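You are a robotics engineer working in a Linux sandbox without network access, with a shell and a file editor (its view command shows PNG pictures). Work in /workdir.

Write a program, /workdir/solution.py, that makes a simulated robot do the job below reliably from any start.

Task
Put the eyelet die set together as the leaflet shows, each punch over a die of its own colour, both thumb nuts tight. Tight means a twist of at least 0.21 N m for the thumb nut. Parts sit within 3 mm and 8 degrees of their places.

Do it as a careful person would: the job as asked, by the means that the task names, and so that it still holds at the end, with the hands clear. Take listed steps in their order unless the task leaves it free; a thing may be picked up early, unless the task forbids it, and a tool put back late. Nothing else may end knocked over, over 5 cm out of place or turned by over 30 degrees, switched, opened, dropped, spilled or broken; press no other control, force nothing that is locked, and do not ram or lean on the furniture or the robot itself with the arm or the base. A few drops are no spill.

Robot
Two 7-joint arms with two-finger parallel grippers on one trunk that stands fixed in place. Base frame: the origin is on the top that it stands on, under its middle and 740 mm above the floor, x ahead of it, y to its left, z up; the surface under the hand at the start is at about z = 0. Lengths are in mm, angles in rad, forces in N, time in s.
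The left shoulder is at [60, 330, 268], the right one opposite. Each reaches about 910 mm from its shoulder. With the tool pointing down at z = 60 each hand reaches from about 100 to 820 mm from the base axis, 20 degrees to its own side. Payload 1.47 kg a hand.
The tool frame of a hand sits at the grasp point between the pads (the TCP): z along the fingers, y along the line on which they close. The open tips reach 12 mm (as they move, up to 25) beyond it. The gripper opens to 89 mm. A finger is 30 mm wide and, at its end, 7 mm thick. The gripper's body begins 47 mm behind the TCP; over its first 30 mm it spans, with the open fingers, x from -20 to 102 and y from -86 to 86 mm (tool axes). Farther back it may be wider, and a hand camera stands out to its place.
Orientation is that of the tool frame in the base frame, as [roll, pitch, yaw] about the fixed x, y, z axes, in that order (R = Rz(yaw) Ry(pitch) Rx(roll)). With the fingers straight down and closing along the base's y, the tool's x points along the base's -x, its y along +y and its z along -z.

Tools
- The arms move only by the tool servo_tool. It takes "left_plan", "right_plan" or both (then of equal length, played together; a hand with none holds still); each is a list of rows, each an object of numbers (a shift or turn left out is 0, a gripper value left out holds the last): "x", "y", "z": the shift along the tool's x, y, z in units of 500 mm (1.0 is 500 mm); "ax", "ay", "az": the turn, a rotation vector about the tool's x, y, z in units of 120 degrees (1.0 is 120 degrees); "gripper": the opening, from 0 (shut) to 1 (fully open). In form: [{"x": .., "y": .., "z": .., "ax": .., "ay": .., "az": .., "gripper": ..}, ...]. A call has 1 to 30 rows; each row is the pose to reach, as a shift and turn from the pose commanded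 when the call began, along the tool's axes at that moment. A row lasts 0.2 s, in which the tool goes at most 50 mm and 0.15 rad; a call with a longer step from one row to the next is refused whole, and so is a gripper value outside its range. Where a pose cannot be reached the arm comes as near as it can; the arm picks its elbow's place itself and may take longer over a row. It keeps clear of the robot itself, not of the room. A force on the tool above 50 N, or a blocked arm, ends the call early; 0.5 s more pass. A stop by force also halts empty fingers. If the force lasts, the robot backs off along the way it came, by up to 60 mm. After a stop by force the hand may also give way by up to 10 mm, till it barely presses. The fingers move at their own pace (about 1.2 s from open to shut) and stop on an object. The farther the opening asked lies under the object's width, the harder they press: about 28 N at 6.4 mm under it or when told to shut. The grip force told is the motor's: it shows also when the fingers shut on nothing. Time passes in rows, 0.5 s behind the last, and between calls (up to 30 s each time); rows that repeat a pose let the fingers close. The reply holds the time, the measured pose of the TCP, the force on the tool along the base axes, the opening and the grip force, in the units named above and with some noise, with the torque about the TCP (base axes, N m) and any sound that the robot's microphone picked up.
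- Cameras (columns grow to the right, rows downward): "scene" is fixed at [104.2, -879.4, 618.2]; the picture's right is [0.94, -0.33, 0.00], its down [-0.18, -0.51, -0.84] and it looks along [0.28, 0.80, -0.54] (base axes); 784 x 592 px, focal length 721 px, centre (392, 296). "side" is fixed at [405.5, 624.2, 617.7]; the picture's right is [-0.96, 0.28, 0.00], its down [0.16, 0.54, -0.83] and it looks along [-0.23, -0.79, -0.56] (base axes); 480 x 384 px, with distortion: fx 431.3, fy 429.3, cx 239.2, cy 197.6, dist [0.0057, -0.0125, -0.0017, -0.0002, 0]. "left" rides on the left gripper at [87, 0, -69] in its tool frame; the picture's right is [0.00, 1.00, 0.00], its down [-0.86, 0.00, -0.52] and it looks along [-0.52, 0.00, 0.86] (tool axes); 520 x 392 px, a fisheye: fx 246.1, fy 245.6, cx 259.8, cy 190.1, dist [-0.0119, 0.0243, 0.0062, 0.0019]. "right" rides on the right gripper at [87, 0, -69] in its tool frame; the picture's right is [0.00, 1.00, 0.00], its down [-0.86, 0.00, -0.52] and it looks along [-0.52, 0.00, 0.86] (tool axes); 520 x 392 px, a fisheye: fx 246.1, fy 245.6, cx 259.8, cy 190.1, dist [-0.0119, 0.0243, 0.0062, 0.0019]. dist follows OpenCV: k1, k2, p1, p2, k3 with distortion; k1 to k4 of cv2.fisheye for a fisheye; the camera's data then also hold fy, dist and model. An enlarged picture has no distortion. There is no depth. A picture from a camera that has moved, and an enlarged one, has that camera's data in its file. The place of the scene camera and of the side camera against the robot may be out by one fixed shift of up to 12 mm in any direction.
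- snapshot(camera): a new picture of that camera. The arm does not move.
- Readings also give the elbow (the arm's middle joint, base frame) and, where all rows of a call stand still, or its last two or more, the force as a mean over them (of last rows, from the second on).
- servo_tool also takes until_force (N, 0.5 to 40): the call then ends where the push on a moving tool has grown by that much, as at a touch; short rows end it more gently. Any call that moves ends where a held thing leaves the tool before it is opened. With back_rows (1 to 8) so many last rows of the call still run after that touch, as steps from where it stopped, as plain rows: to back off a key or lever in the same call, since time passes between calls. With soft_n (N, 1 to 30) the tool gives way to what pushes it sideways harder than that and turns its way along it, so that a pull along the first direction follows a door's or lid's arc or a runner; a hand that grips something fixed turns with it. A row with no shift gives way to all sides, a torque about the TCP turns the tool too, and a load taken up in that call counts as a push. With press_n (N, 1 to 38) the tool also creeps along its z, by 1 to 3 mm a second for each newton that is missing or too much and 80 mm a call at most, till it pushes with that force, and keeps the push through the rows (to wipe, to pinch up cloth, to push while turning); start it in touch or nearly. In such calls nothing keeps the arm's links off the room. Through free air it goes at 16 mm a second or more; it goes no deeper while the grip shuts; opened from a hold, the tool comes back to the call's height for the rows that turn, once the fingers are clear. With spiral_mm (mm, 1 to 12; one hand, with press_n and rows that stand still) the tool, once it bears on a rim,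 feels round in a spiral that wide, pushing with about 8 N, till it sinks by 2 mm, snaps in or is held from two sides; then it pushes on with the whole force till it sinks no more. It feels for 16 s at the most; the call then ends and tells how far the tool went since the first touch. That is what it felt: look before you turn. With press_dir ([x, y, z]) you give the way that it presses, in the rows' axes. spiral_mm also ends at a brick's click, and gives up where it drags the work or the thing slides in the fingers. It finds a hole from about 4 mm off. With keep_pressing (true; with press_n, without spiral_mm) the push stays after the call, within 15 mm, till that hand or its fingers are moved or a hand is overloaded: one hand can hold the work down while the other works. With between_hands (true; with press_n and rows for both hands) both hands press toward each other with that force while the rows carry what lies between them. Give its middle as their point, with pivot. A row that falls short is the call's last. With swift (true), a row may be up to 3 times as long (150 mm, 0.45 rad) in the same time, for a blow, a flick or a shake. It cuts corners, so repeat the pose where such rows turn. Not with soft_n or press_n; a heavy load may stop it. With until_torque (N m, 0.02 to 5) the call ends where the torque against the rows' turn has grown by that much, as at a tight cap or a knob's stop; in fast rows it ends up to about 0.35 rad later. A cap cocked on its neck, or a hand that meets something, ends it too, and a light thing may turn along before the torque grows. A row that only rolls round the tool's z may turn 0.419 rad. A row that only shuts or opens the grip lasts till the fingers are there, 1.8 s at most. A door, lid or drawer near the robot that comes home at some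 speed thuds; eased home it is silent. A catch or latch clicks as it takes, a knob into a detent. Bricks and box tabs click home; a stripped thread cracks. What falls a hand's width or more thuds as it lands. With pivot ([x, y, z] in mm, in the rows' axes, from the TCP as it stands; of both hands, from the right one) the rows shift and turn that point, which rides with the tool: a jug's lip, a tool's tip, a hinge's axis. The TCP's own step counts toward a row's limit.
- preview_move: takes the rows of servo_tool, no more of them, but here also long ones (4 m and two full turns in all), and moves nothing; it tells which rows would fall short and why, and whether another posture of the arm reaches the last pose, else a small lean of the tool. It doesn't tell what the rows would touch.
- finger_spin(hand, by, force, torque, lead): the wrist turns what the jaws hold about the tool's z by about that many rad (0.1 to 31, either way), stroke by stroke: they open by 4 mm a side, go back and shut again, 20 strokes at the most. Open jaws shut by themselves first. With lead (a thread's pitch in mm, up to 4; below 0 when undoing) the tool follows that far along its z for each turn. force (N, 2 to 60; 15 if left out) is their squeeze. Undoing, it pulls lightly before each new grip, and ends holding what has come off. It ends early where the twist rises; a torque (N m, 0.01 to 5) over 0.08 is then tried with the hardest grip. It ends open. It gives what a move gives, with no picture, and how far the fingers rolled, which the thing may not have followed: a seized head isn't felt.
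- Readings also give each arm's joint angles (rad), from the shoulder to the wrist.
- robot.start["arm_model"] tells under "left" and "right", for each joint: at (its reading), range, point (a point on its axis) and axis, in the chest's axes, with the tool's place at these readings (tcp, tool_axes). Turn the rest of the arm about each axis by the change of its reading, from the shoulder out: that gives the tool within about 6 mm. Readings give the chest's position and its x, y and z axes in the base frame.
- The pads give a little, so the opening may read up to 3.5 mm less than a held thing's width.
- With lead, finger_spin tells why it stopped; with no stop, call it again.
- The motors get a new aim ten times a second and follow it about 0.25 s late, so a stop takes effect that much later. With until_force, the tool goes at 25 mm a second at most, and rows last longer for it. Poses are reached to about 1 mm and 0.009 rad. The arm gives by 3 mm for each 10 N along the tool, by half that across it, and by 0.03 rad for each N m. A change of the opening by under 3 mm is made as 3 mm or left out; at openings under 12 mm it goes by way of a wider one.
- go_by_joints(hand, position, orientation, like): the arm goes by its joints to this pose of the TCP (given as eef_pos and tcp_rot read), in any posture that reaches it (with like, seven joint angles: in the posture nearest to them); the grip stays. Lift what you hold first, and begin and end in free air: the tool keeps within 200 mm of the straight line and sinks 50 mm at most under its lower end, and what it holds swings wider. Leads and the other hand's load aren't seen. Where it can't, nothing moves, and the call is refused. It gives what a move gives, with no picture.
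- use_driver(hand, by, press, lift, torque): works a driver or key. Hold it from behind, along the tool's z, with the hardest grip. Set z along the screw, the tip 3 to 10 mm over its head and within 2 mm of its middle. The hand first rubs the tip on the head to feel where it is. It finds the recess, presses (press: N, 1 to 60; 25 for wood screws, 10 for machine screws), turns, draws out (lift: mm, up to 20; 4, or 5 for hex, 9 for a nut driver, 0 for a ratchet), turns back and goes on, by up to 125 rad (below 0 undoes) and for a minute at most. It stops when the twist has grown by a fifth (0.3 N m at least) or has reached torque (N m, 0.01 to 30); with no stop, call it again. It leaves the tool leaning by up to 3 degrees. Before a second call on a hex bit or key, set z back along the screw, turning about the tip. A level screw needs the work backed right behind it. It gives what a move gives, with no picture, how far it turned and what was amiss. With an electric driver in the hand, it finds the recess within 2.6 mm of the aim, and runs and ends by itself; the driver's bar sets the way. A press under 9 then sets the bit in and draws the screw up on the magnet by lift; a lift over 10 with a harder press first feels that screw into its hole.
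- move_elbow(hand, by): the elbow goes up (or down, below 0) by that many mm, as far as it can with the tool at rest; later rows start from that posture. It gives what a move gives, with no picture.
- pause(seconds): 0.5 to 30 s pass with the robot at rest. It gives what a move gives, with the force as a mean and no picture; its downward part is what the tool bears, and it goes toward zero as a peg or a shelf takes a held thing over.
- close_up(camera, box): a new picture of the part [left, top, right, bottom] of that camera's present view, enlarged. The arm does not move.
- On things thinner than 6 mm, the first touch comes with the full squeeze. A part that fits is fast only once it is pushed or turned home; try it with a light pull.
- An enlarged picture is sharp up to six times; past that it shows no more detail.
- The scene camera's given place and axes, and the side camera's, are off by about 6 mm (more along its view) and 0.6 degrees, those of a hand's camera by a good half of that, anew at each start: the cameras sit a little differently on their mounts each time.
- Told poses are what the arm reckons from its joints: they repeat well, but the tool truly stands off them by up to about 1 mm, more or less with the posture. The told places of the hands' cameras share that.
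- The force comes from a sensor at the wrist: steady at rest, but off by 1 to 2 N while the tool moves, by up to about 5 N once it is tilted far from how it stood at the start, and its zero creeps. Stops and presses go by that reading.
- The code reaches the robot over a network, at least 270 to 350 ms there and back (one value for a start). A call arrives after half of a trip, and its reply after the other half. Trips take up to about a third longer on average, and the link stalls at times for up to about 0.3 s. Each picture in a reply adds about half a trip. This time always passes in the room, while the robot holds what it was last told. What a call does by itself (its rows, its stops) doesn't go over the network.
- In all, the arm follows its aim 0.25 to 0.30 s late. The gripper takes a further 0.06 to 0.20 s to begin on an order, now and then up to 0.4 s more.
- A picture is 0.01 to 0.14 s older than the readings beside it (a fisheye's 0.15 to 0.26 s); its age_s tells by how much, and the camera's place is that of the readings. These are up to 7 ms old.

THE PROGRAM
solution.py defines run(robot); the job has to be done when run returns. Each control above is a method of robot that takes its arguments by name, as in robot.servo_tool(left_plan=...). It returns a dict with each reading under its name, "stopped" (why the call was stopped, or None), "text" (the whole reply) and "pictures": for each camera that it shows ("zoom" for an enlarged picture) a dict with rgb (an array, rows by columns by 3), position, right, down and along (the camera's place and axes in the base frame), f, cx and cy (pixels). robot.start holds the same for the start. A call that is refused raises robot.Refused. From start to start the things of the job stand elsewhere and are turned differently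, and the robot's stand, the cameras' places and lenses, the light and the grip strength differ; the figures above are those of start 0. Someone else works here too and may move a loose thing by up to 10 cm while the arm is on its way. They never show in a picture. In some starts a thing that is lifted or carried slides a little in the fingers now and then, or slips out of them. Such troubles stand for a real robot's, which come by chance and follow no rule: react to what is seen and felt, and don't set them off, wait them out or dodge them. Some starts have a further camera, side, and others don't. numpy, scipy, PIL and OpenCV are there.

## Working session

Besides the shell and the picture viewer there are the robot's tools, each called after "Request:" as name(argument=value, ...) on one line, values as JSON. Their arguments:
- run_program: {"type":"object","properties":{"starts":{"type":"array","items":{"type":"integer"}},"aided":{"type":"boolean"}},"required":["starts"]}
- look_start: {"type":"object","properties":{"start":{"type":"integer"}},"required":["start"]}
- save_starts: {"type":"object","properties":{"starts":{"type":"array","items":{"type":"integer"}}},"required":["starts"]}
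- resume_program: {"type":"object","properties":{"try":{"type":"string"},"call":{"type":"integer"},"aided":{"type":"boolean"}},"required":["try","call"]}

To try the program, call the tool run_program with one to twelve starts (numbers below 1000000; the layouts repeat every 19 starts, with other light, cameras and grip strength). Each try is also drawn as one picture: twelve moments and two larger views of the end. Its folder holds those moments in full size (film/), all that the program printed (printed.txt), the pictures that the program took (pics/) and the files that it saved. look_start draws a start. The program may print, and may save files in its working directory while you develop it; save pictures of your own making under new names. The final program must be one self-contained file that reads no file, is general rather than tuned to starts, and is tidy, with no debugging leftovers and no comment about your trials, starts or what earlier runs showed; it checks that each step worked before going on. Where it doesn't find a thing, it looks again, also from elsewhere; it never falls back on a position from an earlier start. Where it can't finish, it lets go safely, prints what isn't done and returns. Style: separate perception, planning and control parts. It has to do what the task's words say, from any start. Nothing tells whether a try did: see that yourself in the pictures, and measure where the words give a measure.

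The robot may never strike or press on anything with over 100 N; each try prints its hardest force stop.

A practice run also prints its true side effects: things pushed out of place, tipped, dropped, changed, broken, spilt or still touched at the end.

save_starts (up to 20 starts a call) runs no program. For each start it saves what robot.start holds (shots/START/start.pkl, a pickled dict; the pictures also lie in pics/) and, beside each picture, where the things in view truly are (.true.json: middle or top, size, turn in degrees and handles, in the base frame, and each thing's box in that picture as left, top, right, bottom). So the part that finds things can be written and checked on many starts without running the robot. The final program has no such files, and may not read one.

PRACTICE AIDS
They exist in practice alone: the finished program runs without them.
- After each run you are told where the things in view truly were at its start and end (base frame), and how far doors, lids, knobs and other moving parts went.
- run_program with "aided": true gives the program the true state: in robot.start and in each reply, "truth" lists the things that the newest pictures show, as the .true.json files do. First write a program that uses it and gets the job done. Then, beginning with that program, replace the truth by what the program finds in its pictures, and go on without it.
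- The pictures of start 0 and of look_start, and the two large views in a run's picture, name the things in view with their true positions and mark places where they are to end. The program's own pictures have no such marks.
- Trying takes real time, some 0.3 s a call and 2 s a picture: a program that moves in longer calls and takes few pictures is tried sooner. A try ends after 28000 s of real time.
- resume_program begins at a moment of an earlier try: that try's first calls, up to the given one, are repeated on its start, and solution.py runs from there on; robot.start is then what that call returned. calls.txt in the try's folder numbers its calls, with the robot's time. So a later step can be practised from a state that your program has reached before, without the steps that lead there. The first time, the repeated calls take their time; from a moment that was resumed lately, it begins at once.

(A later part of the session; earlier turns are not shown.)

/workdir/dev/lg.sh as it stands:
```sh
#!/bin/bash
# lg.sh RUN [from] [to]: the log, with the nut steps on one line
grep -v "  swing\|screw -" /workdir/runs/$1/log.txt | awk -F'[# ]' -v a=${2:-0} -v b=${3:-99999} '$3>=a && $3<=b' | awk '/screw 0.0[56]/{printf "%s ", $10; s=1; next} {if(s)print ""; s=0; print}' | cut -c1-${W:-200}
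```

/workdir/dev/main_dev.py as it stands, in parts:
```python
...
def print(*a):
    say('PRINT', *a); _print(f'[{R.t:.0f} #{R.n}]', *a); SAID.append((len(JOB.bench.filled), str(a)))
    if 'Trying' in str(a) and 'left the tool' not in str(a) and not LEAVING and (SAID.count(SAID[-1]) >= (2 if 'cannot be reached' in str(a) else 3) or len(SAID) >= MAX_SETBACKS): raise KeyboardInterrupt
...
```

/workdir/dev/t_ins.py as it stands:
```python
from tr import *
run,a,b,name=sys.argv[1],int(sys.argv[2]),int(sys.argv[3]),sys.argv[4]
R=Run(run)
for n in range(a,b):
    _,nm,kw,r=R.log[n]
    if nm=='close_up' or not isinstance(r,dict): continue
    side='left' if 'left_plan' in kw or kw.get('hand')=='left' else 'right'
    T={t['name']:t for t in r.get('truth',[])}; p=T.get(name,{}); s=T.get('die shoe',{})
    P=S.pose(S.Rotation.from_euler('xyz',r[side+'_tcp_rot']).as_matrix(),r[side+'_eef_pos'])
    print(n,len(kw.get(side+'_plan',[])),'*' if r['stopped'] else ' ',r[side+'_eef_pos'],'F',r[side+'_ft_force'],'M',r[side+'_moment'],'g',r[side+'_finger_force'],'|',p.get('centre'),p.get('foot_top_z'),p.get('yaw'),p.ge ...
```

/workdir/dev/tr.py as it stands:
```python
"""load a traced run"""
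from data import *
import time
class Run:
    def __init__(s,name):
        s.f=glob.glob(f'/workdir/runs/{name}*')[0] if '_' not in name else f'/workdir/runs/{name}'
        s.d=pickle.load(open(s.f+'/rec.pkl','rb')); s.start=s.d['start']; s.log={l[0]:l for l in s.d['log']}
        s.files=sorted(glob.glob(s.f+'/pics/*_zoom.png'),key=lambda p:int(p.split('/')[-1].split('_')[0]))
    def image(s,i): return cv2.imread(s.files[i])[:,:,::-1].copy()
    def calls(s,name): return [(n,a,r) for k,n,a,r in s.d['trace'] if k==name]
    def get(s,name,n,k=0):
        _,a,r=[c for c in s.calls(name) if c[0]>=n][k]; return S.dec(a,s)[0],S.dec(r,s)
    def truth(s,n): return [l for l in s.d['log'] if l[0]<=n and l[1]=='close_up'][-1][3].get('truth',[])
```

Request:
run_program(starts=[57,58,59,61,56], aided=true)

```text
start 57: the program ran to its end; ended at 1750 s after 469 calls; force stops 0; side effects: none; picture: runs/038_start57/film.png
truly, at the start (base frame, mm): die shoe middle [450.0, -140.0, 60.0], turned 98.0 degrees; eyelet die middle [334.0, -169.0, 13.0], turned 76.0 degrees; eyelet punch middle [460.0, 109.0, 7.0], turned -173.0 degrees; eyelet die middle [267.0, -112.0, 13.0], turned -117.0 degrees; eyelet punch middle [218.0, 187.0, 7.0], turned 11.0 degrees; hook die middle [300.0, -52.0, 11.0], turned 175.0 degrees; hook punch middle [159.0, -117.0, 22.0], turned 124.0 degrees; hook die middle [295.0, -235.0, 11.0], turned -29.0 degrees; hook punch middle [290.0, -11.0, 31.0], turned -87.0 degrees; die spring middle [420.0, 157.0, 31.0], turned 75.0 degrees; nylon collar middle [507.0, 84.0, 5.0], turned 79.0 degrees; die spring middle [329.0, -106.0, 22.0], turned 6.0 degrees; nylon collar middle [166.0, 116.0, 5.0], turned -137.0 degrees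; punch holder middle [351.0, -315.0, 28.0], turned -168.0 degrees; striker plate middle [366.0, -388.0, 25.0], turned -168.0 degrees; edge fence middle [378.0, -449.0, 29.0], turned -168.0 degrees
truly, at the end (base frame, mm): die shoe middle [450.0, -140.0, 60.0], turned 98.0 degrees; eyelet die middle [334.0, -169.0, 13.0], turned 76.0 degrees; eyelet punch middle [460.0, 109.0, 7.0], turned -173.0 degrees; eyelet die middle [267.0, -112.0, 13.0], turned -117.0 degrees; eyelet punch middle [218.0, 187.0, 7.0], turned 11.0 degrees; hook die middle [300.0, -52.0, 11.0], turned 175.0 degrees; hook punch middle [159.0, -117.0, 22.0], turned 124.0 degrees; hook die middle [295.0, -235.0, 11.0], turned -29.0 degrees; hook punch middle [290.0, -11.0, 31.0], turned -87.0 degrees; die spring middle [420.0, 157.0, 31.0], turned 75.0 degrees; nylon collar middle [507.0, 84.0, 5.0], turned 79.0 degrees; die spring middle [329.0, -106.0, 22.0], turned 6.0 degrees; nylon collar middle [166.0, 116.0, 5.0], turned -137.0 degrees; punch holder middle [351.0, -315.0, 28.0], turned -168.0 degrees; striker plate middle [366.0, -388.0, 25.0], turned -168.0 degrees; edge fence middle [407.0, -417.0, 27.0], turned -163.0 degrees
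[234 #108] Trying again: practice fall, it left the tool at [ 422.3 -345.7  162.4]
[1728 #467] dev stop
filled 0 tight 0 t 1749.8 calls 469 cpu 1255 real 3237

start 58: the program ran to its end; ended at 1740 s after 597 calls; force stops 0; side effects: none; picture: runs/038_start58/film.png
truly, at the start (base frame, mm): die shoe middle [310.0, -188.0, 60.0], turned -84.0 degrees; eyelet die middle [80.0, 25.0, 13.0], turned -100.0 degrees; eyelet punch middle [368.0, 31.0, 16.0], turned 175.0 degrees; eyelet die middle [105.0, -18.0, 13.0], turned 99.0 degrees; eyelet punch middle [346.0, 75.0, 16.0], turned -4.0 degrees; hook die middle [285.0, 81.0, 20.0], turned -12.0 degrees; hook punch middle [208.0, -237.0, 22.0], turned 142.0 degrees; hook die middle [111.0, -75.0, 11.0], turned -23.0 degrees; hook punch middle [173.0, 150.0, 22.0], turned -148.0 degrees; die spring middle [207.0, -95.0, 22.0], turned 24.0 degrees; nylon collar middle [338.0, 133.0, 11.0], turned 109.0 degrees; die spring middle [506.0, 38.0, 22.0], turned 163.0 degrees; nylon collar middle [442.0, -234.0, 5.0], turned 131.0 degrees; punch holder middle [344.0, -386.0, 28.0], turned 180.0 degrees; striker plate middle [344.0, -460.0, 25.0], turned 180.0 degrees; edge fence middle [343.0, -522.0, 29.0], turned 180.0 degrees
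truly, at the end (base frame, mm): die shoe middle [310.0, -188.0, 60.0], turned -84.0 degrees; eyelet die middle [80.0, 25.0, 13.0], turned -100.0 degrees; eyelet punch middle [368.0, 31.0, 16.0], turned 175.0 degrees; eyelet die middle [105.0, -18.0, 13.0], turned 99.0 degrees; eyelet punch middle [346.0, 75.0, 16.0], turned -4.0 degrees; hook die middle [285.0, 81.0, 20.0], turned -12.0 degrees; hook punch middle [208.0, -237.0, 22.0], turned 142.0 degrees; hook die middle [111.0, -75.0, 11.0], turned -23.0 degrees; hook punch middle [173.0, 150.0, 22.0], turned -148.0 degrees; die spring middle [316.0, -262.0, 42.0], turned -59.0 degrees; nylon collar middle [338.0, 133.0, 11.0], turned 109.0 degrees; die spring middle [300.0, -113.0, 42.0], turned 177.0 degrees; nylon collar middle [442.0, -234.0, 5.0], turned 131.0 degrees; punch holder middle [402.0, -245.0, 7.0], turned -83.0 degrees; striker plate middle [344.0, -460.0, 25.0], turned 180.0 degrees; edge fence middle [343.0, -184.0, 28.0], turned -84.0 degrees
[438 #202] Trying again: practice fall, it left the tool at [ 308.7 -188.   156.2]
[1712 #595] dev stop
filled 3 tight 0 t 1740.1 calls 597 cpu 795 real 2913

start 59: the program ran to its end; ended at 1723 s after 601 calls; force stops 0; side effects: none; picture: runs/038_start59/film.png
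truly, at the start (base frame, mm): die shoe middle [138.0, -165.0, 60.0], turned -27.0 degrees; eyelet die middle [114.0, 164.0, 13.0], turned 136.0 degrees; eyelet punch middle [170.0, 199.0, 7.0], turned -79.0 degrees; eyelet die middle [474.0, 80.0, 13.0], turned -44.0 degrees; eyelet punch middle [160.0, -28.0, 7.0], turned 78.0 degrees; hook die middle [378.0, -261.0, 11.0], turned -56.0 degrees; hook punch middle [381.0, 53.0, 31.0], turned -61.0 degrees; hook die middle [315.0, 22.0, 20.0], turned -64.0 degrees; hook punch middle [116.0, 77.0, 22.0], turned 72.0 degrees; die spring middle [71.0, 53.0, 22.0], turned -178.0 degrees; nylon collar middle [396.0, 108.0, 14.0], turned 160.0 degrees; die spring middle [291.0, 216.0, 22.0], turned 179.0 degrees; nylon collar middle [446.0, 167.0, 5.0], turned -73.0 degrees; punch holder middle [309.0, -349.0, 28.0], turned -166.0 degrees; striker plate middle [327.0, -421.0, 25.0], turned -166.0 degrees; edge fence middle [342.0, -481.0, 29.0], turned -166.0 degrees
truly, at the end (base frame, mm): die shoe middle [138.0, -165.0, 60.0], turned -27.0 degrees; eyelet die middle [114.0, 164.0, 13.0], turned 136.0 degrees; eyelet punch middle [170.0, 199.0, 7.0], turned -79.0 degrees; eyelet die middle [474.0, 80.0, 13.0], turned -44.0 degrees; eyelet punch middle [160.0, -28.0, 7.0], turned 78.0 degrees; hook die middle [378.0, -261.0, 11.0], turned -56.0 degrees; hook punch middle [381.0, 53.0, 31.0], turned -61.0 degrees; hook die middle [315.0, 22.0, 20.0], turned -64.0 degrees; hook punch middle [116.0, 77.0, 22.0], turned 72.0 degrees; die spring middle [71.0, 53.0, 22.0], turned -178.0 degrees; nylon collar middle [396.0, 108.0, 14.0], turned 160.0 degrees; die spring middle [291.0, 216.0, 22.0], turned 179.0 degrees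; nylon collar middle [446.0, 167.0, 5.0], turned -73.0 degrees; punch holder middle [309.0, -349.0, 28.0], turned -166.0 degrees; striker plate middle [327.0, -421.0, 25.0], turned -166.0 degrees; edge fence middle [431.0, -114.0, 7.0], turned 86.0 degrees
[225 #99] Trying again: practice fall, it left the tool at [ 215.1 -158.3  161.5]
[371 #153] Trying again: practice fall, it left the tool at [ 172.9 -130.5  166. ]
[442 #181] Trying again: practice fall, it left the tool at [ 171.  -130.9  164.7]
[1297 #463] Trying again: the hand met something on its way down
[1706 #598] dev stop
filled 0 tight 0 t 1723.0 calls 601 cpu 444 real 2481

start 61: the program ran to its end; ended at 1766 s after 648 calls; force stops 0; side effects: none; picture: runs/038_start61/film.png
truly, at the start (base frame, mm): die shoe middle [320.0, -100.0, 60.0], turned -90.0 degrees; eyelet die middle [500.0, 8.0, 13.0], turned -159.0 degrees; eyelet punch middle [193.0, 255.0, 7.0], turned 28.0 degrees; eyelet die middle [189.0, 86.0, 13.0], turned -23.0 degrees; eyelet punch middle [257.0, 23.0, 12.0], turned 20.0 degrees; hook die middle [231.0, -90.0, 11.0], turned 38.0 degrees; hook punch middle [419.0, 55.0, 31.0], turned 118.0 degrees; hook die middle [450.0, -13.0, 11.0], turned 29.0 degrees; hook punch middle [67.0, 71.0, 22.0], turned -141.0 degrees; die spring middle [447.0, -61.0, 22.0], turned -125.0 degrees; nylon collar middle [167.0, -161.0, 5.0], turned 18.0 degrees; die spring middle [138.0, 53.0, 22.0], turned 97.0 degrees; nylon collar middle [509.0, 234.0, 5.0], turned 122.0 degrees; punch holder middle [268.0, -302.0, 28.0], turned 171.0 degrees; striker plate middle [256.0, -375.0, 25.0], turned 171.0 degrees; edge fence middle [246.0, -436.0, 29.0], turned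 171.0 degrees
truly, at the end (base frame, mm): die shoe middle [321.0, -100.0, 60.0], turned -90.0 degrees; eyelet die middle [500.0, 8.0, 13.0], turned -159.0 degrees; eyelet punch middle [193.0, 255.0, 7.0], turned 28.0 degrees; eyelet die middle [189.0, 86.0, 13.0], turned -23.0 degrees; eyelet punch middle [257.0, 23.0, 12.0], turned 21.0 degrees; hook die middle [231.0, -90.0, 11.0], turned 38.0 degrees; hook punch middle [419.0, 55.0, 31.0], turned 118.0 degrees; hook die middle [450.0, -13.0, 11.0], turned 29.0 degrees; hook punch middle [67.0, 71.0, 22.0], turned -141.0 degrees; die spring middle [447.0, -61.0, 22.0], turned -125.0 degrees; nylon collar middle [167.0, -161.0, 5.0], turned 18.0 degrees; die spring middle [138.0, 53.0, 22.0], turned 97.0 degrees; nylon collar middle [509.0, 234.0, 5.0], turned 122.0 degrees; punch holder middle [268.0, -302.0, 28.0], turned 171.0 degrees; striker plate middle [256.0, -375.0, 25.0], turned 171.0 degrees; edge fence middle [353.0, -100.0, 28.0], turned 90.0 degrees
[224 #107] Trying again: practice fall, it left the tool at [ 369.6 -204.   172.7]
[293 #133] Trying again: practice fall, it left the tool at [ 351.4 -249.6  149. ]
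[391 #168] Trying again: practice fall, it left the tool at [ 354.6 -209.3  172.8]
[1045 #396] Trying again: there is no edge fence to be seen where one was expected
[1522 #560] Trying again: practice fall, it left the tool at [345.3 -93.7 161.9]
[1758 #647] dev stop
filled 1 tight 0 t 1765.9 calls 648 cpu 547 real 2735

start 56: the program ran to its end; ended at 1741 s after 466 calls; force stops 0; side effects: none; picture: runs/038_start56/film.png
truly, at the start (base frame, mm): die shoe middle [272.0, -57.0, 60.0], turned -90.0 degrees; eyelet die middle [489.0, 207.0, 13.0], turned 76.0 degrees; eyelet punch middle [413.0, -63.0, 7.0], turned 160.0 degrees; eyelet die middle [347.0, 306.0, 13.0], turned -33.0 degrees; eyelet punch middle [121.0, 38.0, 7.0], turned -132.0 degrees; hook die middle [357.0, 117.0, 20.0], turned -34.0 degrees; hook punch middle [159.0, 270.0, 22.0], turned -142.0 degrees; hook die middle [462.0, 319.0, 11.0], turned 136.0 degrees; hook punch middle [427.0, -29.0, 22.0], turned 67.0 degrees; die spring middle [446.0, 41.0, 22.0], turned -75.0 degrees; nylon collar middle [171.0, 195.0, 10.0], turned 135.0 degrees; die spring middle [365.0, -81.0, 22.0], turned -79.0 degrees; nylon collar middle [145.0, -109.0, 5.0], turned 126.0 degrees; punch holder middle [305.0, -242.0, 28.0], turned -175.0 degrees; striker plate middle [311.0, -316.0, 25.0], turned -175.0 degrees; edge fence middle [316.0, -378.0, 29.0], turned -175.0 degrees
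truly, at the end (base frame, mm): die shoe middle [272.0, -57.0, 60.0], turned -90.0 degrees; eyelet die middle [489.0, 207.0, 13.0], turned 76.0 degrees; eyelet punch middle [413.0, -63.0, 7.0], turned 160.0 degrees; eyelet die middle [347.0, 306.0, 13.0], turned -33.0 degrees; eyelet punch middle [121.0, 38.0, 7.0], turned -132.0 degrees; hook die middle [357.0, 117.0, 20.0], turned -34.0 degrees; hook punch middle [159.0, 270.0, 22.0], turned -142.0 degrees; hook die middle [462.0, 319.0, 11.0], turned 136.0 degrees; hook punch middle [427.0, -29.0, 22.0], turned 67.0 degrees; die spring middle [446.0, 41.0, 22.0], turned -75.0 degrees; nylon collar middle [171.0, 195.0, 10.0], turned 135.0 degrees; die spring middle [365.0, -81.0, 22.0], turned -79.0 degrees; nylon collar middle [145.0, -109.0, 5.0], turned 126.0 degrees; punch holder middle [306.0, -242.0, 28.0], turned -175.0 degrees; striker plate middle [312.0, -316.0, 25.0], turned -175.0 degrees; edge fence middle [416.0, -272.0, 16.0], turned 178.0 degrees
[224 #107] Trying again: practice fall, it left the tool at [ 352.5 -210.2  174.8]
[1719 #465] dev stop
filled 0 tight 0 t 1741.2 calls 466 cpu 1179 real 3160
```

```bash
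cd /workdir; for s in 57 56 58; do echo == $s; a=105; [ $s = 58 ] && a=200; W=175 dev/lg.sh 038_start$s $a $((a+62)) | grep -v "NONE" | head -22; done
```

```text
== 57
[228 #106 p39]   fit_in_hand edge fence[ 378.2 -446.9   29.7] tilt0.3 m0.79 t1.00 e255 | d[0.24 1.12 0.7 ] tilt0 dyaw-179.78 moved[ 0.04 -0.18  0.34] rot0.2 
[234 #108 p39] PRINT Trying again: practice fall, it left the tool at [ 422.3 -345.7  162.4]
[236 #109 p39] look_around [ 422.2 -345.7  162.2]
[250 #117 p43]   find_large toppled fence[ 407.  -416.1   29.1] tilt12.2 m0.81 t1.00 e1075 | d[0.05 0.93 2.09] tilt89 dyaw-0.03 (8s)
[250 #117 p43] FILL edge fence 0
[286 #121 p45]   fit_die_set die shoe[ 448.7 -139.6   60.1] tilt0.1 m0.83 t0.89 e756 | d[-1.27  0.42  0.1 ] tilt0 dyaw0.64 moved[ 0.07  0.07 -0.15] 
[286 #121 p45]   fit_at_seat edge fence[ 416.3 -144.7   28.6] tilt0.5 m0.04 t0.00 e-483 | d[  9.29 272.29   1.57] tilt89 dyaw-98.43 at[-0.18  0.19  0.64] 
[326 #129 p48]   inspect toppled fence[ 407.2 -416.2   28.9] tilt12.0 m0.91 t1.00 e1046 | d[0.15 0.82 1.89] tilt89 dyaw0.14 (3s)
[326 #129 p48]   plan_drag (array([ 453.97, -401.75,   70.7 ]), array([-10.72, -25.87,   0.  ])) 
[357 #133 p48] look_around [ 407.15 -416.18   28.89]
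[367 #142 p52] look_around [ 416.4  -144.58   28.  ]
[396 #150 p56] FILL edge fence 0
[436 #156 p59]   inspect toppled fence[ 406.8 -416.4   27.5] tilt11.9 m0.91 t1.00 e1029 | d[-0.24  0.6   0.5 ] tilt89 dyaw0.09 (3s)
[436 #156 p59]   plan_drag (array([ 453.6 , -402.  ,   69.24]), array([-10.72, -25.87,   0.  ])) 
[466 #161 p59] look_around [ 406.76 -416.4    27.5 ]
== 56
[218 #105 p39]   fit_in_hand edge fence[ 316.9 -377.6   29.9] tilt0.7 m0.73 t0.96 e228 | d[0.88 0.43 0.87] tilt0 dyaw179.76 moved[-0.11 -0.15  0.47] rot0.7 
[224 #107 p39] PRINT Trying again: practice fall, it left the tool at [ 352.5 -210.2  174.8]
[226 #108 p39] look_around [ 352.4 -210.4  174.6]
[236 #117 p43]   find_large toppled fence[ 346.8 -276.1   27.1] tilt5.0 m0.56 t0.98 e822 | d[-0.25 -0.13 -0.87] tilt88 dyaw-2.44 (7s)
[236 #117 p43] FILL edge fence 0
[270 #121 p45]   fit_die_set die shoe[272.2 -56.8  60.8] tilt0.1 m0.91 t0.90 e902 | d[0.2  0.21 0.77] tilt0 dyaw-0.04 moved[ 0.04 -0.68  0.52] 
[270 #121 p45]   fit_at_seat edge fence[305.1 -56.7  37. ] tilt0.9 m0.18 t0.00 e-421 | d[-41.95 219.26   9.03] tilt88 dyaw93.92 at[-0.05  0.29  8.57] 
[306 #127 p48]   inspect toppled fence[ 346.3 -275.5   27.6] tilt12.5 m0.59 t0.99 e645 | d[-0.7   0.54 -0.42] tilt88 dyaw0.10 (3s)
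[306 #127 p48]   plan_drag (array([ 395.02, -278.78,   69.81]), array([ 0., 28.,  0.])) 
[338 #131 p48] look_around [ 346.3  -275.46   27.58]
[351 #142 p52]   find_large toppled fence[ 348.  -275.    28.5] tilt1.8 m0.79 t1.00 e1165 | d[-0.01  0.97  0.49] tilt90 dyaw0.50 (2s)
[351 #142 p52] look_around [304.54 -56.22  28.  ]
[380 #151 p56] FILL edge fence 0
[419 #157 p59]   inspect toppled fence[ 347.8 -275.7   28.8] tilt0.2 m0.88 t1.00 e886 | d[-0.2   0.29  0.78] tilt90 dyaw-179.54 (2s)
[419 #157 p59]   plan_drag (array([ 347.82, -275.71,   60.04]), array([28.,  0.,  0.])) 
[449 #161 p59]    stop: stopped in row 4 (right hand): the force on the tool changed by as much as was asked; the  [ 348.5 -275.9   59. ] F [-0.5, -0.2, 1.0] M [-0.03, -0.02, 
== 58
[435 #201 p73]   fit_die_set die shoe[ 310.  -187.8   60.4] tilt0.0 m0.73 t0.47 e298 | d[0.01 0.24 0.44] tilt0 dyaw0.20 moved[-0.39 -0.14  0.19] 
[438 #202 p73] PRINT Trying again: practice fall, it left the tool at [ 308.7 -188.   156.2]
[440 #203 p73] look_around [ 308.7 -188.   156.2]
[452 #212 p77]   find_large punch holder[ 392.  -180.5    8.4] tilt0.8 m0.81 t1.00 e1807 | d[-0.95 -0.46  1.42] tilt0 dyaw-0.48 (2s)
[452 #212 p77] FILL punch holder 0
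[476 #217 p79]   fit_die_set die shoe[ 310.  -187.5   59.8] tilt0.1 m0.78 t0.91 e939 | d[ 0.02  0.51 -0.17] tilt0 dyaw0.19 moved[-0.12  0.1  -0.42] 
[476 #217 p79]   fit_at_seat punch holder[ 307.7 -187.9   69. ] tilt0.6 m0.09 t0.00 e-646 | d[-85.29  -7.87  62.04] tilt0 dyaw-2.92 at[ 0.21  0.15 -1.55] 
[507 #223 p82]   inspect punch holder[ 392.3 -179.7    6.9] tilt0.2 m0.80 t1.00 e1445 | d[-0.71  0.31 -0.15] tilt0 dyaw-0.31 (3s)
[507 #223 p82]   plan_drag (array([ 392.29, -179.71,   38.11]), array([ -0., -28.,   0.])) 
[536 #227 p82]    stop: stopped in row 11 (right hand): the force on the tool changed by as much as was asked; the [ 392.8 -179.5   38.3] F [0.5, -0.3, 0.8] M [0.07, 0.07, 0.0
[553 #239 p82] look_around [ 392.29 -179.69    6.85]
[565 #248 p86]   find_large punch holder[ 393.8 -205.9    6.7] tilt0.5 m0.83 t1.00 e1883 | d[-0.22  0.08 -0.31] tilt0 dyaw0.14 (2s)
[565 #248 p86] look_around [ 307.57 -187.92   71.  ]
[594 #256 p90] FILL punch holder 0
[634 #262 p93]   inspect punch holder[ 393.3 -205.9    6.8] tilt0.0 m0.81 t1.00 e1444 | d[-0.71  0.13 -0.18] tilt0 dyaw0.15 (3s)
[634 #262 p93]   plan_drag (array([ 393.29, -205.86,   38.08]), array([ -0., -28.,   0.])) 
```

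```bash
cd /workdir; for s in 59 61; do echo == $s; grep -E "inspect|PRINT|plan_drag|find_large|stop:" runs/038_start$s/log.txt | sed -E 's/ t[01]\.[0-9]+ / /; s/stopped in row.*\[ /stop [/' | cut -c1-150 | sed -n '7,48p'; done
```

```text
== 59
[148 #83 p33]   find_large plate rack[ 326.3 -416.5   10.5] tilt0.0 m0.55 e1246 (3s)
[196 #91 p36]   inspect edge fence[ 343.  -480.7   28.9] tilt0.2 m0.95 e1053 | d[ 1.    0.26 -0.09] tilt0 dyaw-179.86 (6s)
[225 #99 p38] PRINT Trying again: practice fall, it left the tool at [ 215.1 -158.3  161.5]
[237 #108 p42]   find_large edge fence[ 242.3 -173.9   29.7] tilt0.3 m0.83 e1126 | d[0.28 0.09 1.73] tilt0 dyaw-0.30 (2s)
[272 #118 p47]   inspect edge fence[ 242.2 -173.7   27.9] tilt0.2 m0.93 e1093 | d[ 0.21  0.27 -0.15] tilt0 dyaw179.77 (3s)
[346 #145 p57]   inspect edge fence[ 422.9 -112.3    8.2] tilt0.1 m0.91 e1064 | d[0.86 0.74 0.2 ] tilt0 dyaw0.12 (3s)
[371 #153 p59] PRINT Trying again: practice fall, it left the tool at [ 172.9 -130.5  166. ]
[384 #162 p63]   find_large edge fence[ 255.6 -109.     7.6] tilt0.8 m0.81 e1125 | d[-0.38  1.03 -0.36] tilt0 dyaw-0.29 (2s)
[420 #172 p68]   inspect edge fence[ 256.  -109.3    7.8] tilt0.3 m0.90 e1067 | d[-0.02  0.71 -0.25] tilt0 dyaw-0.31 
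[442 #181 p70] PRINT Trying again: practice fall, it left the tool at [ 171.  -130.9  164.7]
[457 #191 p74]   find_large toppled fence[ 227.6 -114.3   17. ] tilt8.8 m0.67 e989 | d[ 0.61  0.71 -1.02] tilt81 dyaw-179.69 (2s)
[521 #210 p83]   inspect toppled fence[ 226.6 -114.2   16.6] tilt13.7 m0.91 e991 | d[-0.38  0.79 -1.42] tilt81 dyaw-179.82 (2s)
[610 #239 p93]   find_large toppled fence[ 432.2 -112.5    6.8] tilt0.8 m0.91 e986 | d[ 0.22  0.49 -0.21] tilt90 dyaw0.03 
[610 #239 p93]   inspect toppled fence[ 432.3 -112.5    6.8] tilt0.0 m0.91 e986 | d[ 0.34  0.5  -0.21] tilt90 dyaw-179.97 (4s)
[671 #259 p99]   find_large toppled fence[ 436.9 -110.8    7.4] tilt1.0 m0.93 e1010 | d[-0.1   0.2   0.38] tilt90 dyaw-0.45 
[671 #259 p99]   inspect toppled fence[ 437.  -110.5    7.4] tilt0.3 m0.93 e1010 | d[-0.02  0.46  0.39] tilt90 dyaw179.55 (4s)
[732 #279 p105]   inspect toppled fence[ 426.3 -110.6    6.3] tilt0.1 m0.91 e979 | d[ 0.28  0.4  -0.68] tilt90 dyaw-0.38 (2s)
[791 #299 p111]   find_large toppled fence[ 434.6 -113.8    6.7] tilt1.2 m0.87 e941 | d[ 0.58  0.17 -0.3 ] tilt90 dyaw0.08 (2s)
[791 #299 p111]   inspect toppled fence[ 434.7 -113.8    6.7] tilt0.1 m0.87 e941 | d[ 0.73  0.16 -0.3 ] tilt90 dyaw0.08 (5s)
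[852 #319 p117]   find_large toppled fence[ 430.8 -112.2    6.4] tilt0.9 m0.90 e969 | d[ 0.75  0.77 -0.56] tilt90 dyaw179.60 (2s)
[852 #319 p117]   inspect toppled fence[ 430.9 -112.2    6.4] tilt0.0 m0.90 e969 | d[ 0.86  0.77 -0.56] tilt90 dyaw179.60 (4s)
[914 #339 p123]   find_large toppled fence[ 435.6 -109.     6.1] tilt0.8 m0.86 e929 | d[ 0.6   0.97 -0.9 ] tilt90 dyaw0.28 (2s)
[914 #339 p123]   inspect toppled fence[ 435.7 -109.     6.1] tilt0.2 m0.86 e929 | d[ 0.71  0.98 -0.9 ] tilt90 dyaw-179.72 (4s)
[974 #359 p129]   inspect toppled fence[ 428.7 -110.8    7.1] tilt0.1 m0.88 e954 | d[0.66 1.2  0.08] tilt90 dyaw-179.58 (3s)
[1034 #379 p135]   find_large toppled fence[ 429.2 -112.4    6.9] tilt0.6 m0.90 e974 | d[ 0.16  0.6  -0.06] tilt90 dyaw-0.12 (2s)
[1034 #379 p135]   inspect toppled fence[ 429.2 -112.4    6.9] tilt0.1 m0.90 e974 | d[ 0.24  0.61 -0.07] tilt90 dyaw179.88 (5s)
[1096 #399 p141]   inspect toppled fence[ 429.2 -112.1    6.7] tilt0.1 m0.83 e902 | d[ 0.25  0.89 -0.32] tilt90 dyaw179.68 (2s)
[1156 #419 p147]   find_large toppled fence[ 429.8 -112.     6.1] tilt0.6 m0.91 e984 | d[ 0.77  0.99 -0.93] tilt90 dyaw-179.93 (2s)
[1156 #419 p147]   inspect toppled fence[ 429.8 -112.3    6.1] tilt0.1 m0.91 e984 | d[ 0.84  0.74 -0.94] tilt90 dyaw0.08 (4s)
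[1217 #439 p153]   inspect toppled fence[ 426.2 -110.9    7. ] tilt0.2 m0.90 e969 | d[ 0.18  1.09 -0.01] tilt90 dyaw0.07 (3s)
[1278 #459 p159]   find_large toppled fence[ 433.3 -111.8    6.8] tilt1.2 m0.89 e959 | d[ 0.29  1.18 -0.16] tilt90 dyaw-0.40 (2s)
[1278 #459 p159]   inspect toppled fence[ 433.4 -111.8    6.8] tilt0.2 m0.89 e959 | d[ 0.44  1.17 -0.16] tilt90 dyaw179.60 (5s)
[1297 #463 p160]    stop: stop [434.5 -111.2   38.3] F [-0.2, -0.2, 1.0] M [0.01, -0.02, 0.01] gap 30.0 []
[1297 #463 p160] PRINT Trying again: the hand met something on its way down
[1311 #473 p164]   find_large toppled fence[431.  -51.4   6.5] tilt1.0 m0.74 e1033 | d[ 0.04  0.64 -0.51] tilt90 dyaw0.17 (2s)
[1336 #479 p167]   inspect toppled fence[431.6 -51.5   6.8] tilt0.0 m0.94 e975 | d[ 0.59  0.54 -0.16] tilt90 dyaw0.15 (2s)
[1390 #499 p173]   find_large toppled fence[ 430.2 -113.4    7.1] tilt0.7 m0.96 e1056 | d[0.19 0.59 0.11] tilt90 dyaw0.37 (2s)
[1390 #499 p173]   inspect toppled fence[ 430.3 -113.4    7.1] tilt0.1 m0.96 e1056 | d[0.29 0.59 0.11] tilt90 dyaw0.37 (3s)
[1458 #520 p179]   find_large toppled fence[ 428.8 -113.8    6.6] tilt0.7 m0.90 e980 | d[-0.24  0.24 -0.36] tilt90 dyaw179.71 (2s)
[1458 #520 p179]   inspect toppled fence[ 428.8 -113.8    6.6] tilt0.4 m0.90 e980 | d[-0.16  0.25 -0.36] tilt90 dyaw179.71 (4s)
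[1525 #541 p185]   inspect toppled fence[ 425.6 -112.1    5.9] tilt0.2 m0.90 e971 | d[-0.4  -0.06 -1.05] tilt90 dyaw0.21 (2s)
[1591 #562 p191]   inspect toppled fence[ 426.3 -112.     6.8] tilt0.0 m0.90 e972 | d[ 0.31  1.04 -0.15] tilt90 dyaw0.35 (3s)
== 61
[152 #91 p34]   find_large plate rack[ 256.2 -371.2   10.5] tilt0.0 m0.55 e1397 (4s)
[198 #99 p37]   inspect edge fence[ 244.9 -435.8   29.6] tilt0.3 m0.91 e1120 | d[-1.09  0.16  0.58] tilt0 dyaw179.63 (6s)
[224 #107 p39] PRINT Trying again: practice fall, it left the tool at [ 369.6 -204.   172.7]
[235 #116 p43]   find_large edge fence[ 351.3 -249.8    7.4] tilt1.0 m0.86 e1240 | d[-0.67 -0.85 -0.63] tilt0 dyaw179.70 (2s)
[274 #126 p48]   inspect edge fence[ 351.4 -249.5    8.6] tilt0.3 m0.92 e1005 | d[-0.65 -0.5   0.59] tilt0 dyaw179.74 (3s)
[293 #133 p50] PRINT Trying again: practice fall, it left the tool at [ 351.4 -249.6  149. ]
[308 #143 p54]   find_large edge fence[ 350.7 -248.2    8.9] tilt0.3 m0.87 e1322 | d[-0.31 -0.22  0.94] tilt0 dyaw-179.76 (2s)
[369 #160 p61]   inspect edge fence[ 350.3 -248.1    8.5] tilt0.2 m0.91 e1000 | d[-0.71 -0.12  0.52] tilt0 dyaw-179.70 (3s)
[391 #168 p63] PRINT Trying again: practice fall, it left the tool at [ 354.6 -209.3  172.8]
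[404 #177 p67]   find_large toppled fence[ 367.4 -245.1    6.6] tilt1.6 m0.84 e1155 | d[-0.64 -1.1  -0.39] tilt90 dyaw-179.40 (2s)
[439 #187 p72]   inspect toppled fence[ 367.2 -244.6    7.8] tilt0.1 m0.88 e954 | d[-0.78 -0.59  0.77] tilt90 dyaw-179.64 (3s)
[528 #217 p82]   find_large toppled fence[154.3 -23.1   8.6] tilt0.5 m0.88 e902 | d[ 0.35 -1.09  1.58] tilt90 dyaw179.64 (2s)
[528 #217 p82]   inspect toppled fence[154.3 -23.1   8.6] tilt0.3 m0.88 e902 | d[ 0.34 -1.11  1.59] tilt90 dyaw-0.35 (5s)
[586 #237 p88]   inspect toppled fence[ 436.7 -246.4    7.1] tilt0.4 m0.89 e915 | d[-0.32 -1.37  0.1 ] tilt90 dyaw-179.95 
[638 #256 p94]   inspect toppled fence[162.3 -30.3   7.4] tilt0.3 m0.91 e930 | d[ 0.32 -0.28  0.37] tilt90 dyaw179.97 (5s)
[702 #277 p100]   find_large toppled fence[156.6 -19.7   7.8] tilt0.9 m0.89 e921 | d[-0.4  -0.67  0.84] tilt90 dyaw-0.55 (2s)
[702 #277 p100]   inspect toppled fence[156.7 -19.8   7.8] tilt0.0 m0.89 e921 | d[-0.31 -0.76  0.84] tilt90 dyaw-0.55 (6s)
[760 #297 p106]   find_large toppled fence[160.  -30.3  10.2] tilt0.4 m0.79 e887 | d[-0.97 -1.3   3.21] tilt90 dyaw-179.72 (2s)
[760 #297 p106]   inspect toppled fence[160.  -30.3  10.5] tilt0.3 m0.79 e887 | d[-0.98 -1.29  3.47] tilt90 dyaw-179.63 (6s)
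[815 #316 p112]   find_large toppled fence[150.2 -32.1   7.7] tilt1.0 m0.90 e922 | d[ 0.2  -1.08  0.68] tilt90 dyaw0.11 (2s)
[815 #316 p112]   inspect toppled fence[150.2 -31.9   7.7] tilt0.4 m0.90 e922 | d[ 0.23 -0.93  0.7 ] tilt90 dyaw0.11 (4s)
[872 #336 p118]   find_large toppled fence[154.8 -20.    9.1] tilt0.5 m0.85 e946 | d[-0.23 -1.    2.05] tilt90 dyaw-0.03 (2s)
[872 #336 p118]   inspect toppled fence[154.7 -20.    9.1] tilt0.4 m0.85 e946 | d[-0.25 -0.97  2.05] tilt90 dyaw-0.03 (6s)
[931 #356 p124]   find_large toppled fence[164.  -33.    7.6] tilt0.8 m0.89 e916 | d[ 0.01 -0.96  0.6 ] tilt90 dyaw179.65 (2s)
[931 #356 p124]   inspect toppled fence[164.  -33.    7.6] tilt0.5 m0.89 e916 | d[ 0.04 -1.01  0.62] tilt90 dyaw-0.36 (6s)
[988 #376 p130]   find_large toppled fence[160.6 -28.2   7.7] tilt0.5 m0.91 e999 | d[ 0.57 -1.21  0.73] tilt90 dyaw179.90 (2s)
[988 #376 p130]   inspect toppled fence[160.6 -28.2   7.7] tilt0.2 m0.91 e999 | d[ 0.61 -1.25  0.74] tilt90 dyaw179.90 (5s)
[1045 #396 p136]   find_large toppled fence[137.6  -4.8   8. ] tilt1.2 m0.89 e927 | d[-0.35 -0.77  0.99] tilt90 dyaw0.38 (2s)
[1045 #396 p136]   inspect None (4s)
[1045 #396 p136] PRINT Trying again: there is no edge fence to be seen where one was expected
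[1062 #404 p140]   find_large toppled fence[137.9  -4.6   6.7] tilt0.2 m0.83 e1183 | d[-0.11 -0.6  -0.26] tilt90 dyaw0.23 (2s)
[1089 #410 p143]   inspect toppled fence[137.9  -4.8   7. ] tilt0.2 m0.93 e950 | d[-0.08 -0.8   0.04] tilt90 dyaw-179.78 (2s)
[1148 #431 p149]   inspect toppled fence[161.1 -31.1   8.4] tilt0.2 m0.88 e906 | d[ 0.09 -1.08  1.37] tilt90 dyaw-0.39 (4s)
[1213 #452 p155]   find_large toppled fence[160.2 -19.5   7. ] tilt1.1 m0.89 e978 | d[ 0.23 -0.5   0.05] tilt90 dyaw0.24 (2s)
[1213 #452 p155]   inspect toppled fence[160.2 -19.5   7. ] tilt1.0 m0.89 e978 | d[ 0.2  -0.46  0.05] tilt90 dyaw0.24 (6s)
[1268 #471 p161]   find_large toppled fence[158.6 -22.1   7.7] tilt0.7 m0.90 e925 | d[ 0.65 -1.08  0.72] tilt90 dyaw0.32 
[1268 #471 p161]   inspect toppled fence[158.6 -22.1   7.7] tilt0.6 m0.90 e925 | d[ 0.63 -1.06  0.72] tilt90 dyaw0.32 (4s)
[1327 #491 p167]   inspect toppled fence[164.1 -31.9   7.5] tilt0.0 m0.87 e964 | d[ 0.05 -0.88  0.55] tilt90 dyaw-179.77 (4s)
[1380 #510 p173]   find_large toppled fence[ 438.9 -231.2    7.5] tilt0.9 m0.94 e954 | d[-1.11 -1.23  0.54] tilt90 dyaw-0.18 (2s)
[1380 #510 p173]   inspect toppled fence[ 438.9 -231.3    7.5] tilt0.2 m0.94 e954 | d[-1.12 -1.34  0.54] tilt90 dyaw-0.18 (3s)
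[1434 #532 p179]   find_large toppled fence[159.4 -26.7   7.4] tilt0.9 m0.89 e916 | d[ 0.38 -0.69  0.42] tilt90 dyaw-179.93 (2s)
[1434 #532 p179]   inspect toppled fence[159.3 -26.6   7.4] tilt0.0 m0.89 e916 | d[ 0.32 -0.63  0.43] tilt90 dyaw-179.93 (5s)
```

```bash
cd /workdir/dev; python3 t_ins.py 038_start59 222 233 'edge fence' | cut -c1-175; python3 t_ins.py 038_start59 246 253 'edge fence' | cut -c1-175;  python3 t_ins.py 038_start61 245 250 'edge fence' | cut -c1-175; python3 - <<'EOF'
from tr import *
R=Run('038_start59')
for n in (250,251):
    r=R.log[n][3]; print(R.log[n][0],r['right_tcp_rot'],[t for t in r['truth'] if t['name']=='edge fence'])
EOF
python3 -c "import mujoco" ; cat exp_nut.py | head -30
```

```text
222 5   [409.4, -108.3, 33.6] F [-0.4, -0.1, 0.2] M [0.02, 0.07, 0.06] g 25.7 | [421.0, -113.0, 24.0] [13.0, 35.0] 90.0 38 | [138.0, -165.0, 60.0] -27.0
223 1   [409.3, -108.0, 33.4] F [-0.4, 0.0, 0.8] M [0.01, 0.06, 0.05] g 0.0 | [432.0, -113.0, 7.0] [0.0, 14.0] 93.0 90 | [138.0, -165.0, 60.0] -27.0
224 10   [410.2, -108.8, 163.5] F [-0.3, 0.2, 0.6] M [-0.02, 0.04, 0.0] g 0.0 | [432.0, -113.0, 7.0] [0.0, 14.0] 93.0 90 | [138.0, -165.0, 60.0] -27.0
225 19   [275.2, -101.7, 291.6] F [-0.4, -0.1, 0.7] M [0.0, -0.08, 0.01] g 0.1 | [432.0, -113.0, 7.0] [0.0, 14.0] 93.0 90 | [138.0, -165.0, 60.0] -27.0
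227 0   [290.5, -159.6, 287.5] F [-0.4, 0.1, 0.7] M [0.0, -0.08, 0.02] g 0.0 | [432.0, -113.0, 7.0] [0.0, 14.0] 93.0 90 | [138.0, -165.0, 60.0] -27.0
228 1   [290.3, -159.5, 287.6] F [-0.3, -0.2, 0.7] M [0.05, -0.06, 0.01] g 0.0 | [432.0, -113.0, 7.0] [0.0, 14.0] 93.0 90 | [138.0, -165.0, 60.0] -27.0
230 10   [190.8, -195.2, 283.4] F [0.3, 0.0, 0.5] M [0.01, 0.0, 0.01] g 0.0 | [432.0, -113.0, 7.0] [0.0, 14.0] 93.0 90 | [138.0, -165.0, 60.0] -27.0
232 4   [155.6, -101.3, 291.9] F [-0.5, -0.1, 0.4] M [0.01, -0.09, 0.01] g 0.0 | [432.0, -113.0, 7.0] [0.0, 14.0] 93.0 90 | [138.0, -165.0, 60.0] -27.0
246 10   [432.3, -111.5, 163.3] F [-0.3, 0.0, 0.0] M [-0.03, -0.05, 0.01] g 26.0 | [432.0, -113.0, 140.0] [133.0, 147.0] 93.0 90 | [138.0, -165.0, 60.0] -27.0
248 26   [412.3, -134.0, 167.7] F [-0.5, -0.5, 0.3] M [0.09, 0.06, 0.1] g 25.6 | [430.0, -136.0, 153.0] [130.0, 176.0] -109.0 137 | [138.0, -165.0, 60.0] -27.0
249 4   [404.2, -114.0, 160.8] F [-0.3, 0.1, 0.2] M [0.0, 0.09, 0.03] g 26.0 | [422.0, -113.0, 146.0] [135.0, 157.0] -89.0 142 | [138.0, -165.0, 60.0] -27.0
250 23   [404.2, -113.1, 47.1] F [-0.4, 0.2, 0.1] M [-0.01, 0.07, 0.03] g 26.0 | [422.0, -112.0, 33.0] [22.0, 44.0] -90.0 142 | [138.0, -165.0, 60.0] -27.0
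251 5   [403.9, -113.8, 34.6] F [-0.4, 0.1, 0.2] M [0.0, 0.08, 0.04] g 26.0 | [421.0, -113.0, 20.0] [9.0, 31.0] -90.0 142 | [138.0, -165.0, 60.0] -27.0
252 1   [403.6, -114.0, 34.5] F [-0.3, 0.2, 0.9] M [0.0, 0.09, 0.01] g 0.0 | [437.0, -111.0, 7.0] [0.0, 14.0] -76.0 90 | [138.0, -165.0, 60.0] -27.0
246 12   [170.2, -51.3, 158.6] F [-0.2, -0.2, -0.1] M [-0.08, -0.06, -0.02] g 19.8 | [167.0, -32.0, 146.0] [136.0, 157.0] -135.0 38 | [320.0, -100.0, 60.0] -90.0
247 20   [169.8, -50.3, 58.8] F [-0.3, -0.3, -0.2] M [-0.05, -0.07, -0.04] g 19.5 | [167.0, -31.0, 47.0] [36.0, 57.0] -135.0 38 | [320.0, -100.0, 60.0] -90.0
248 5   [170.2, -50.6, 46.6] F [-0.3, -0.3, 0.0] M [-0.07, -0.09, -0.04] g 19.8 | [167.0, -31.0, 35.0] [24.0, 45.0] -135.0 38 | [320.0, -100.0, 60.0] -90.0
249 1   [170.5, -50.6, 46.6] F [-0.6, 0.0, 0.6] M [-0.08, -0.12, -0.04] g 0.1 | [162.0, -30.0, 7.0] [0.0, 14.0] -135.0 90 | [320.0, -100.0, 60.0] -90.0
250 [-2.227, -0.154, -1.769] [{'name': 'edge fence', 'centre': [422.0, -112.0, 33.0], 'size': [110.0, 14.0, 16.0], 'yaw': -90.0, 'tilt': 142, 'foot_top_z': [22.0, 44.0]}]
251 [-2.227, -0.154, -1.769] [{'name': 'edge fence', 'centre': [421.0, -113.0, 20.0], 'size': [110.0, 14.0, 16.0], 'yaw': -90.0, 'tilt': 142, 'foot_top_z': [9.0, 31.0]}]
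def _steps(arm, step, n, stop=0.33):
    z = arm.robot.pause(seconds=0.6)[arm.side + '_moment'][2]
    out = []
    for k in range(n):
        arm.screw(step, 0.4); a = arm.moment[2]
        if k % 3 == 2: out.append(f'{a - M0:.2f}/{arm.robot.pause(seconds=1.0)[arm.side + "_moment"][2] - M0:.2f}')
        else: out.append(f'{a - M0:.2f}')
        if a - M0 > stop: break
    say('STEPS', step, f'after grip {z - M0:.2f}:', ' '.join(out), 'gap', arm.gap)
_visits = []
def _tighten(self, seat):
    global M0
    tool, stroke = self.reach_for_nut(seat); arm = self.arm; _visits.append(seat)
    say('collars', [(t['centre'], t['tilt']) for t in R.newest if t['name'] in ('nylon collar', 'striker plate')])
    self.feel_nut(tool)
    self.descend([tool, arm.pose])
    M0 = arm.robot.pause(seconds=1.0)[arm.side + '_moment'][2]; say('M0', M0)
    def probe(step, n, stop=0.33):
        start, w = arm.pose, arm.joints[6]
        arm.set_gap(0); _steps(arm, step, n, stop); arm.set_gap(TURNING_GAP)
        arm.screw(-abs(arm.joints[6] - w), 0.4); arm.move(start)
    k = len(_visits)
    if k == 1:
        probe(0.03, 9, 0.2)
        for _ in range(5):
            if self.turn_nut(1.4, 0.05, 0.27): break
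        probe(0.02, 9, 0.3)
    elif k == 2:
        probe(0.03, 9, 0.2)
        start = arm.pose
```

```bash
cd /workdir && wc -l src/*.py && ls dev runs | head -120
```

```text
    22 src/00_head.py
   163 src/10_geometry.py
   301 src/20_shapes.py
    64 src/25_robot_model.py
   132 src/30_view.py
    75 src/31_fit.py
   182 src/32_search.py
   219 src/33_find.py
   222 src/34_bench.py
    56 src/40_kinematics.py
   163 src/41_routes.py
   350 src/42_grasps.py
   147 src/50_arm.py
   370 src/51_skills.py
   157 src/60_job.py
  2623 total
dev:
base4.py
base4b.py
build.py
calls.py
data.py
e1.py
e2.py
e3.py
e4.py
e5.py
ed.py
exp0.py
exp_nut.py
fake.py
inject.py
kin0.py
lg.sh
lib0.py
main_close.py
main_dev.py
main_survey.py
meas.py
mont.py
par.sh
rec.py
smoke.py
t_a.py
t_against.py
t_blend.py
t_calib.py
t_close.py
t_col.py
t_dieset.py
t_dims.py
t_drop.py
t_elbow.py
t_elbow2.py
t_empty.py
t_ins.py
t_large.py
t_large2.py
t_mem.py
t_mosaic.py
t_nut.py
t_plan.py
t_shank.py
t_sight.py
t_small.py
t_topple.py
t_why.py
tr.py
trace.py
v1.py
v_bench.py
v_close.py

runs:
002_start0
003_start0
004_start0
005_start1
005_start15
005_start7
006_start4
007_start4
008_start4
009_start4
010_start4
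011_start4
012_start4
013_start4
014_start4
015_start4
016_start4
017_start0
017_start1
017_start15
017_start2
017_start3
017_start4
017_start5
017_start7
018_start4
019_start0
019_start1
019_start2
019_start3
020_start0
020_start1
020_start2
020_start3
021_start10
021_start11
021_start4
021_start5
021_start6
021_start7
021_start8
021_start9
022_start12
022_start13
022_start14
022_start15
022_start16
022_start17
022_start18
023_start0
023_start1
023_start11
023_start14
023_start15
023_start16
023_start18
023_start2
023_start5
023_start6
023_start7
023_start8
024_start0
```

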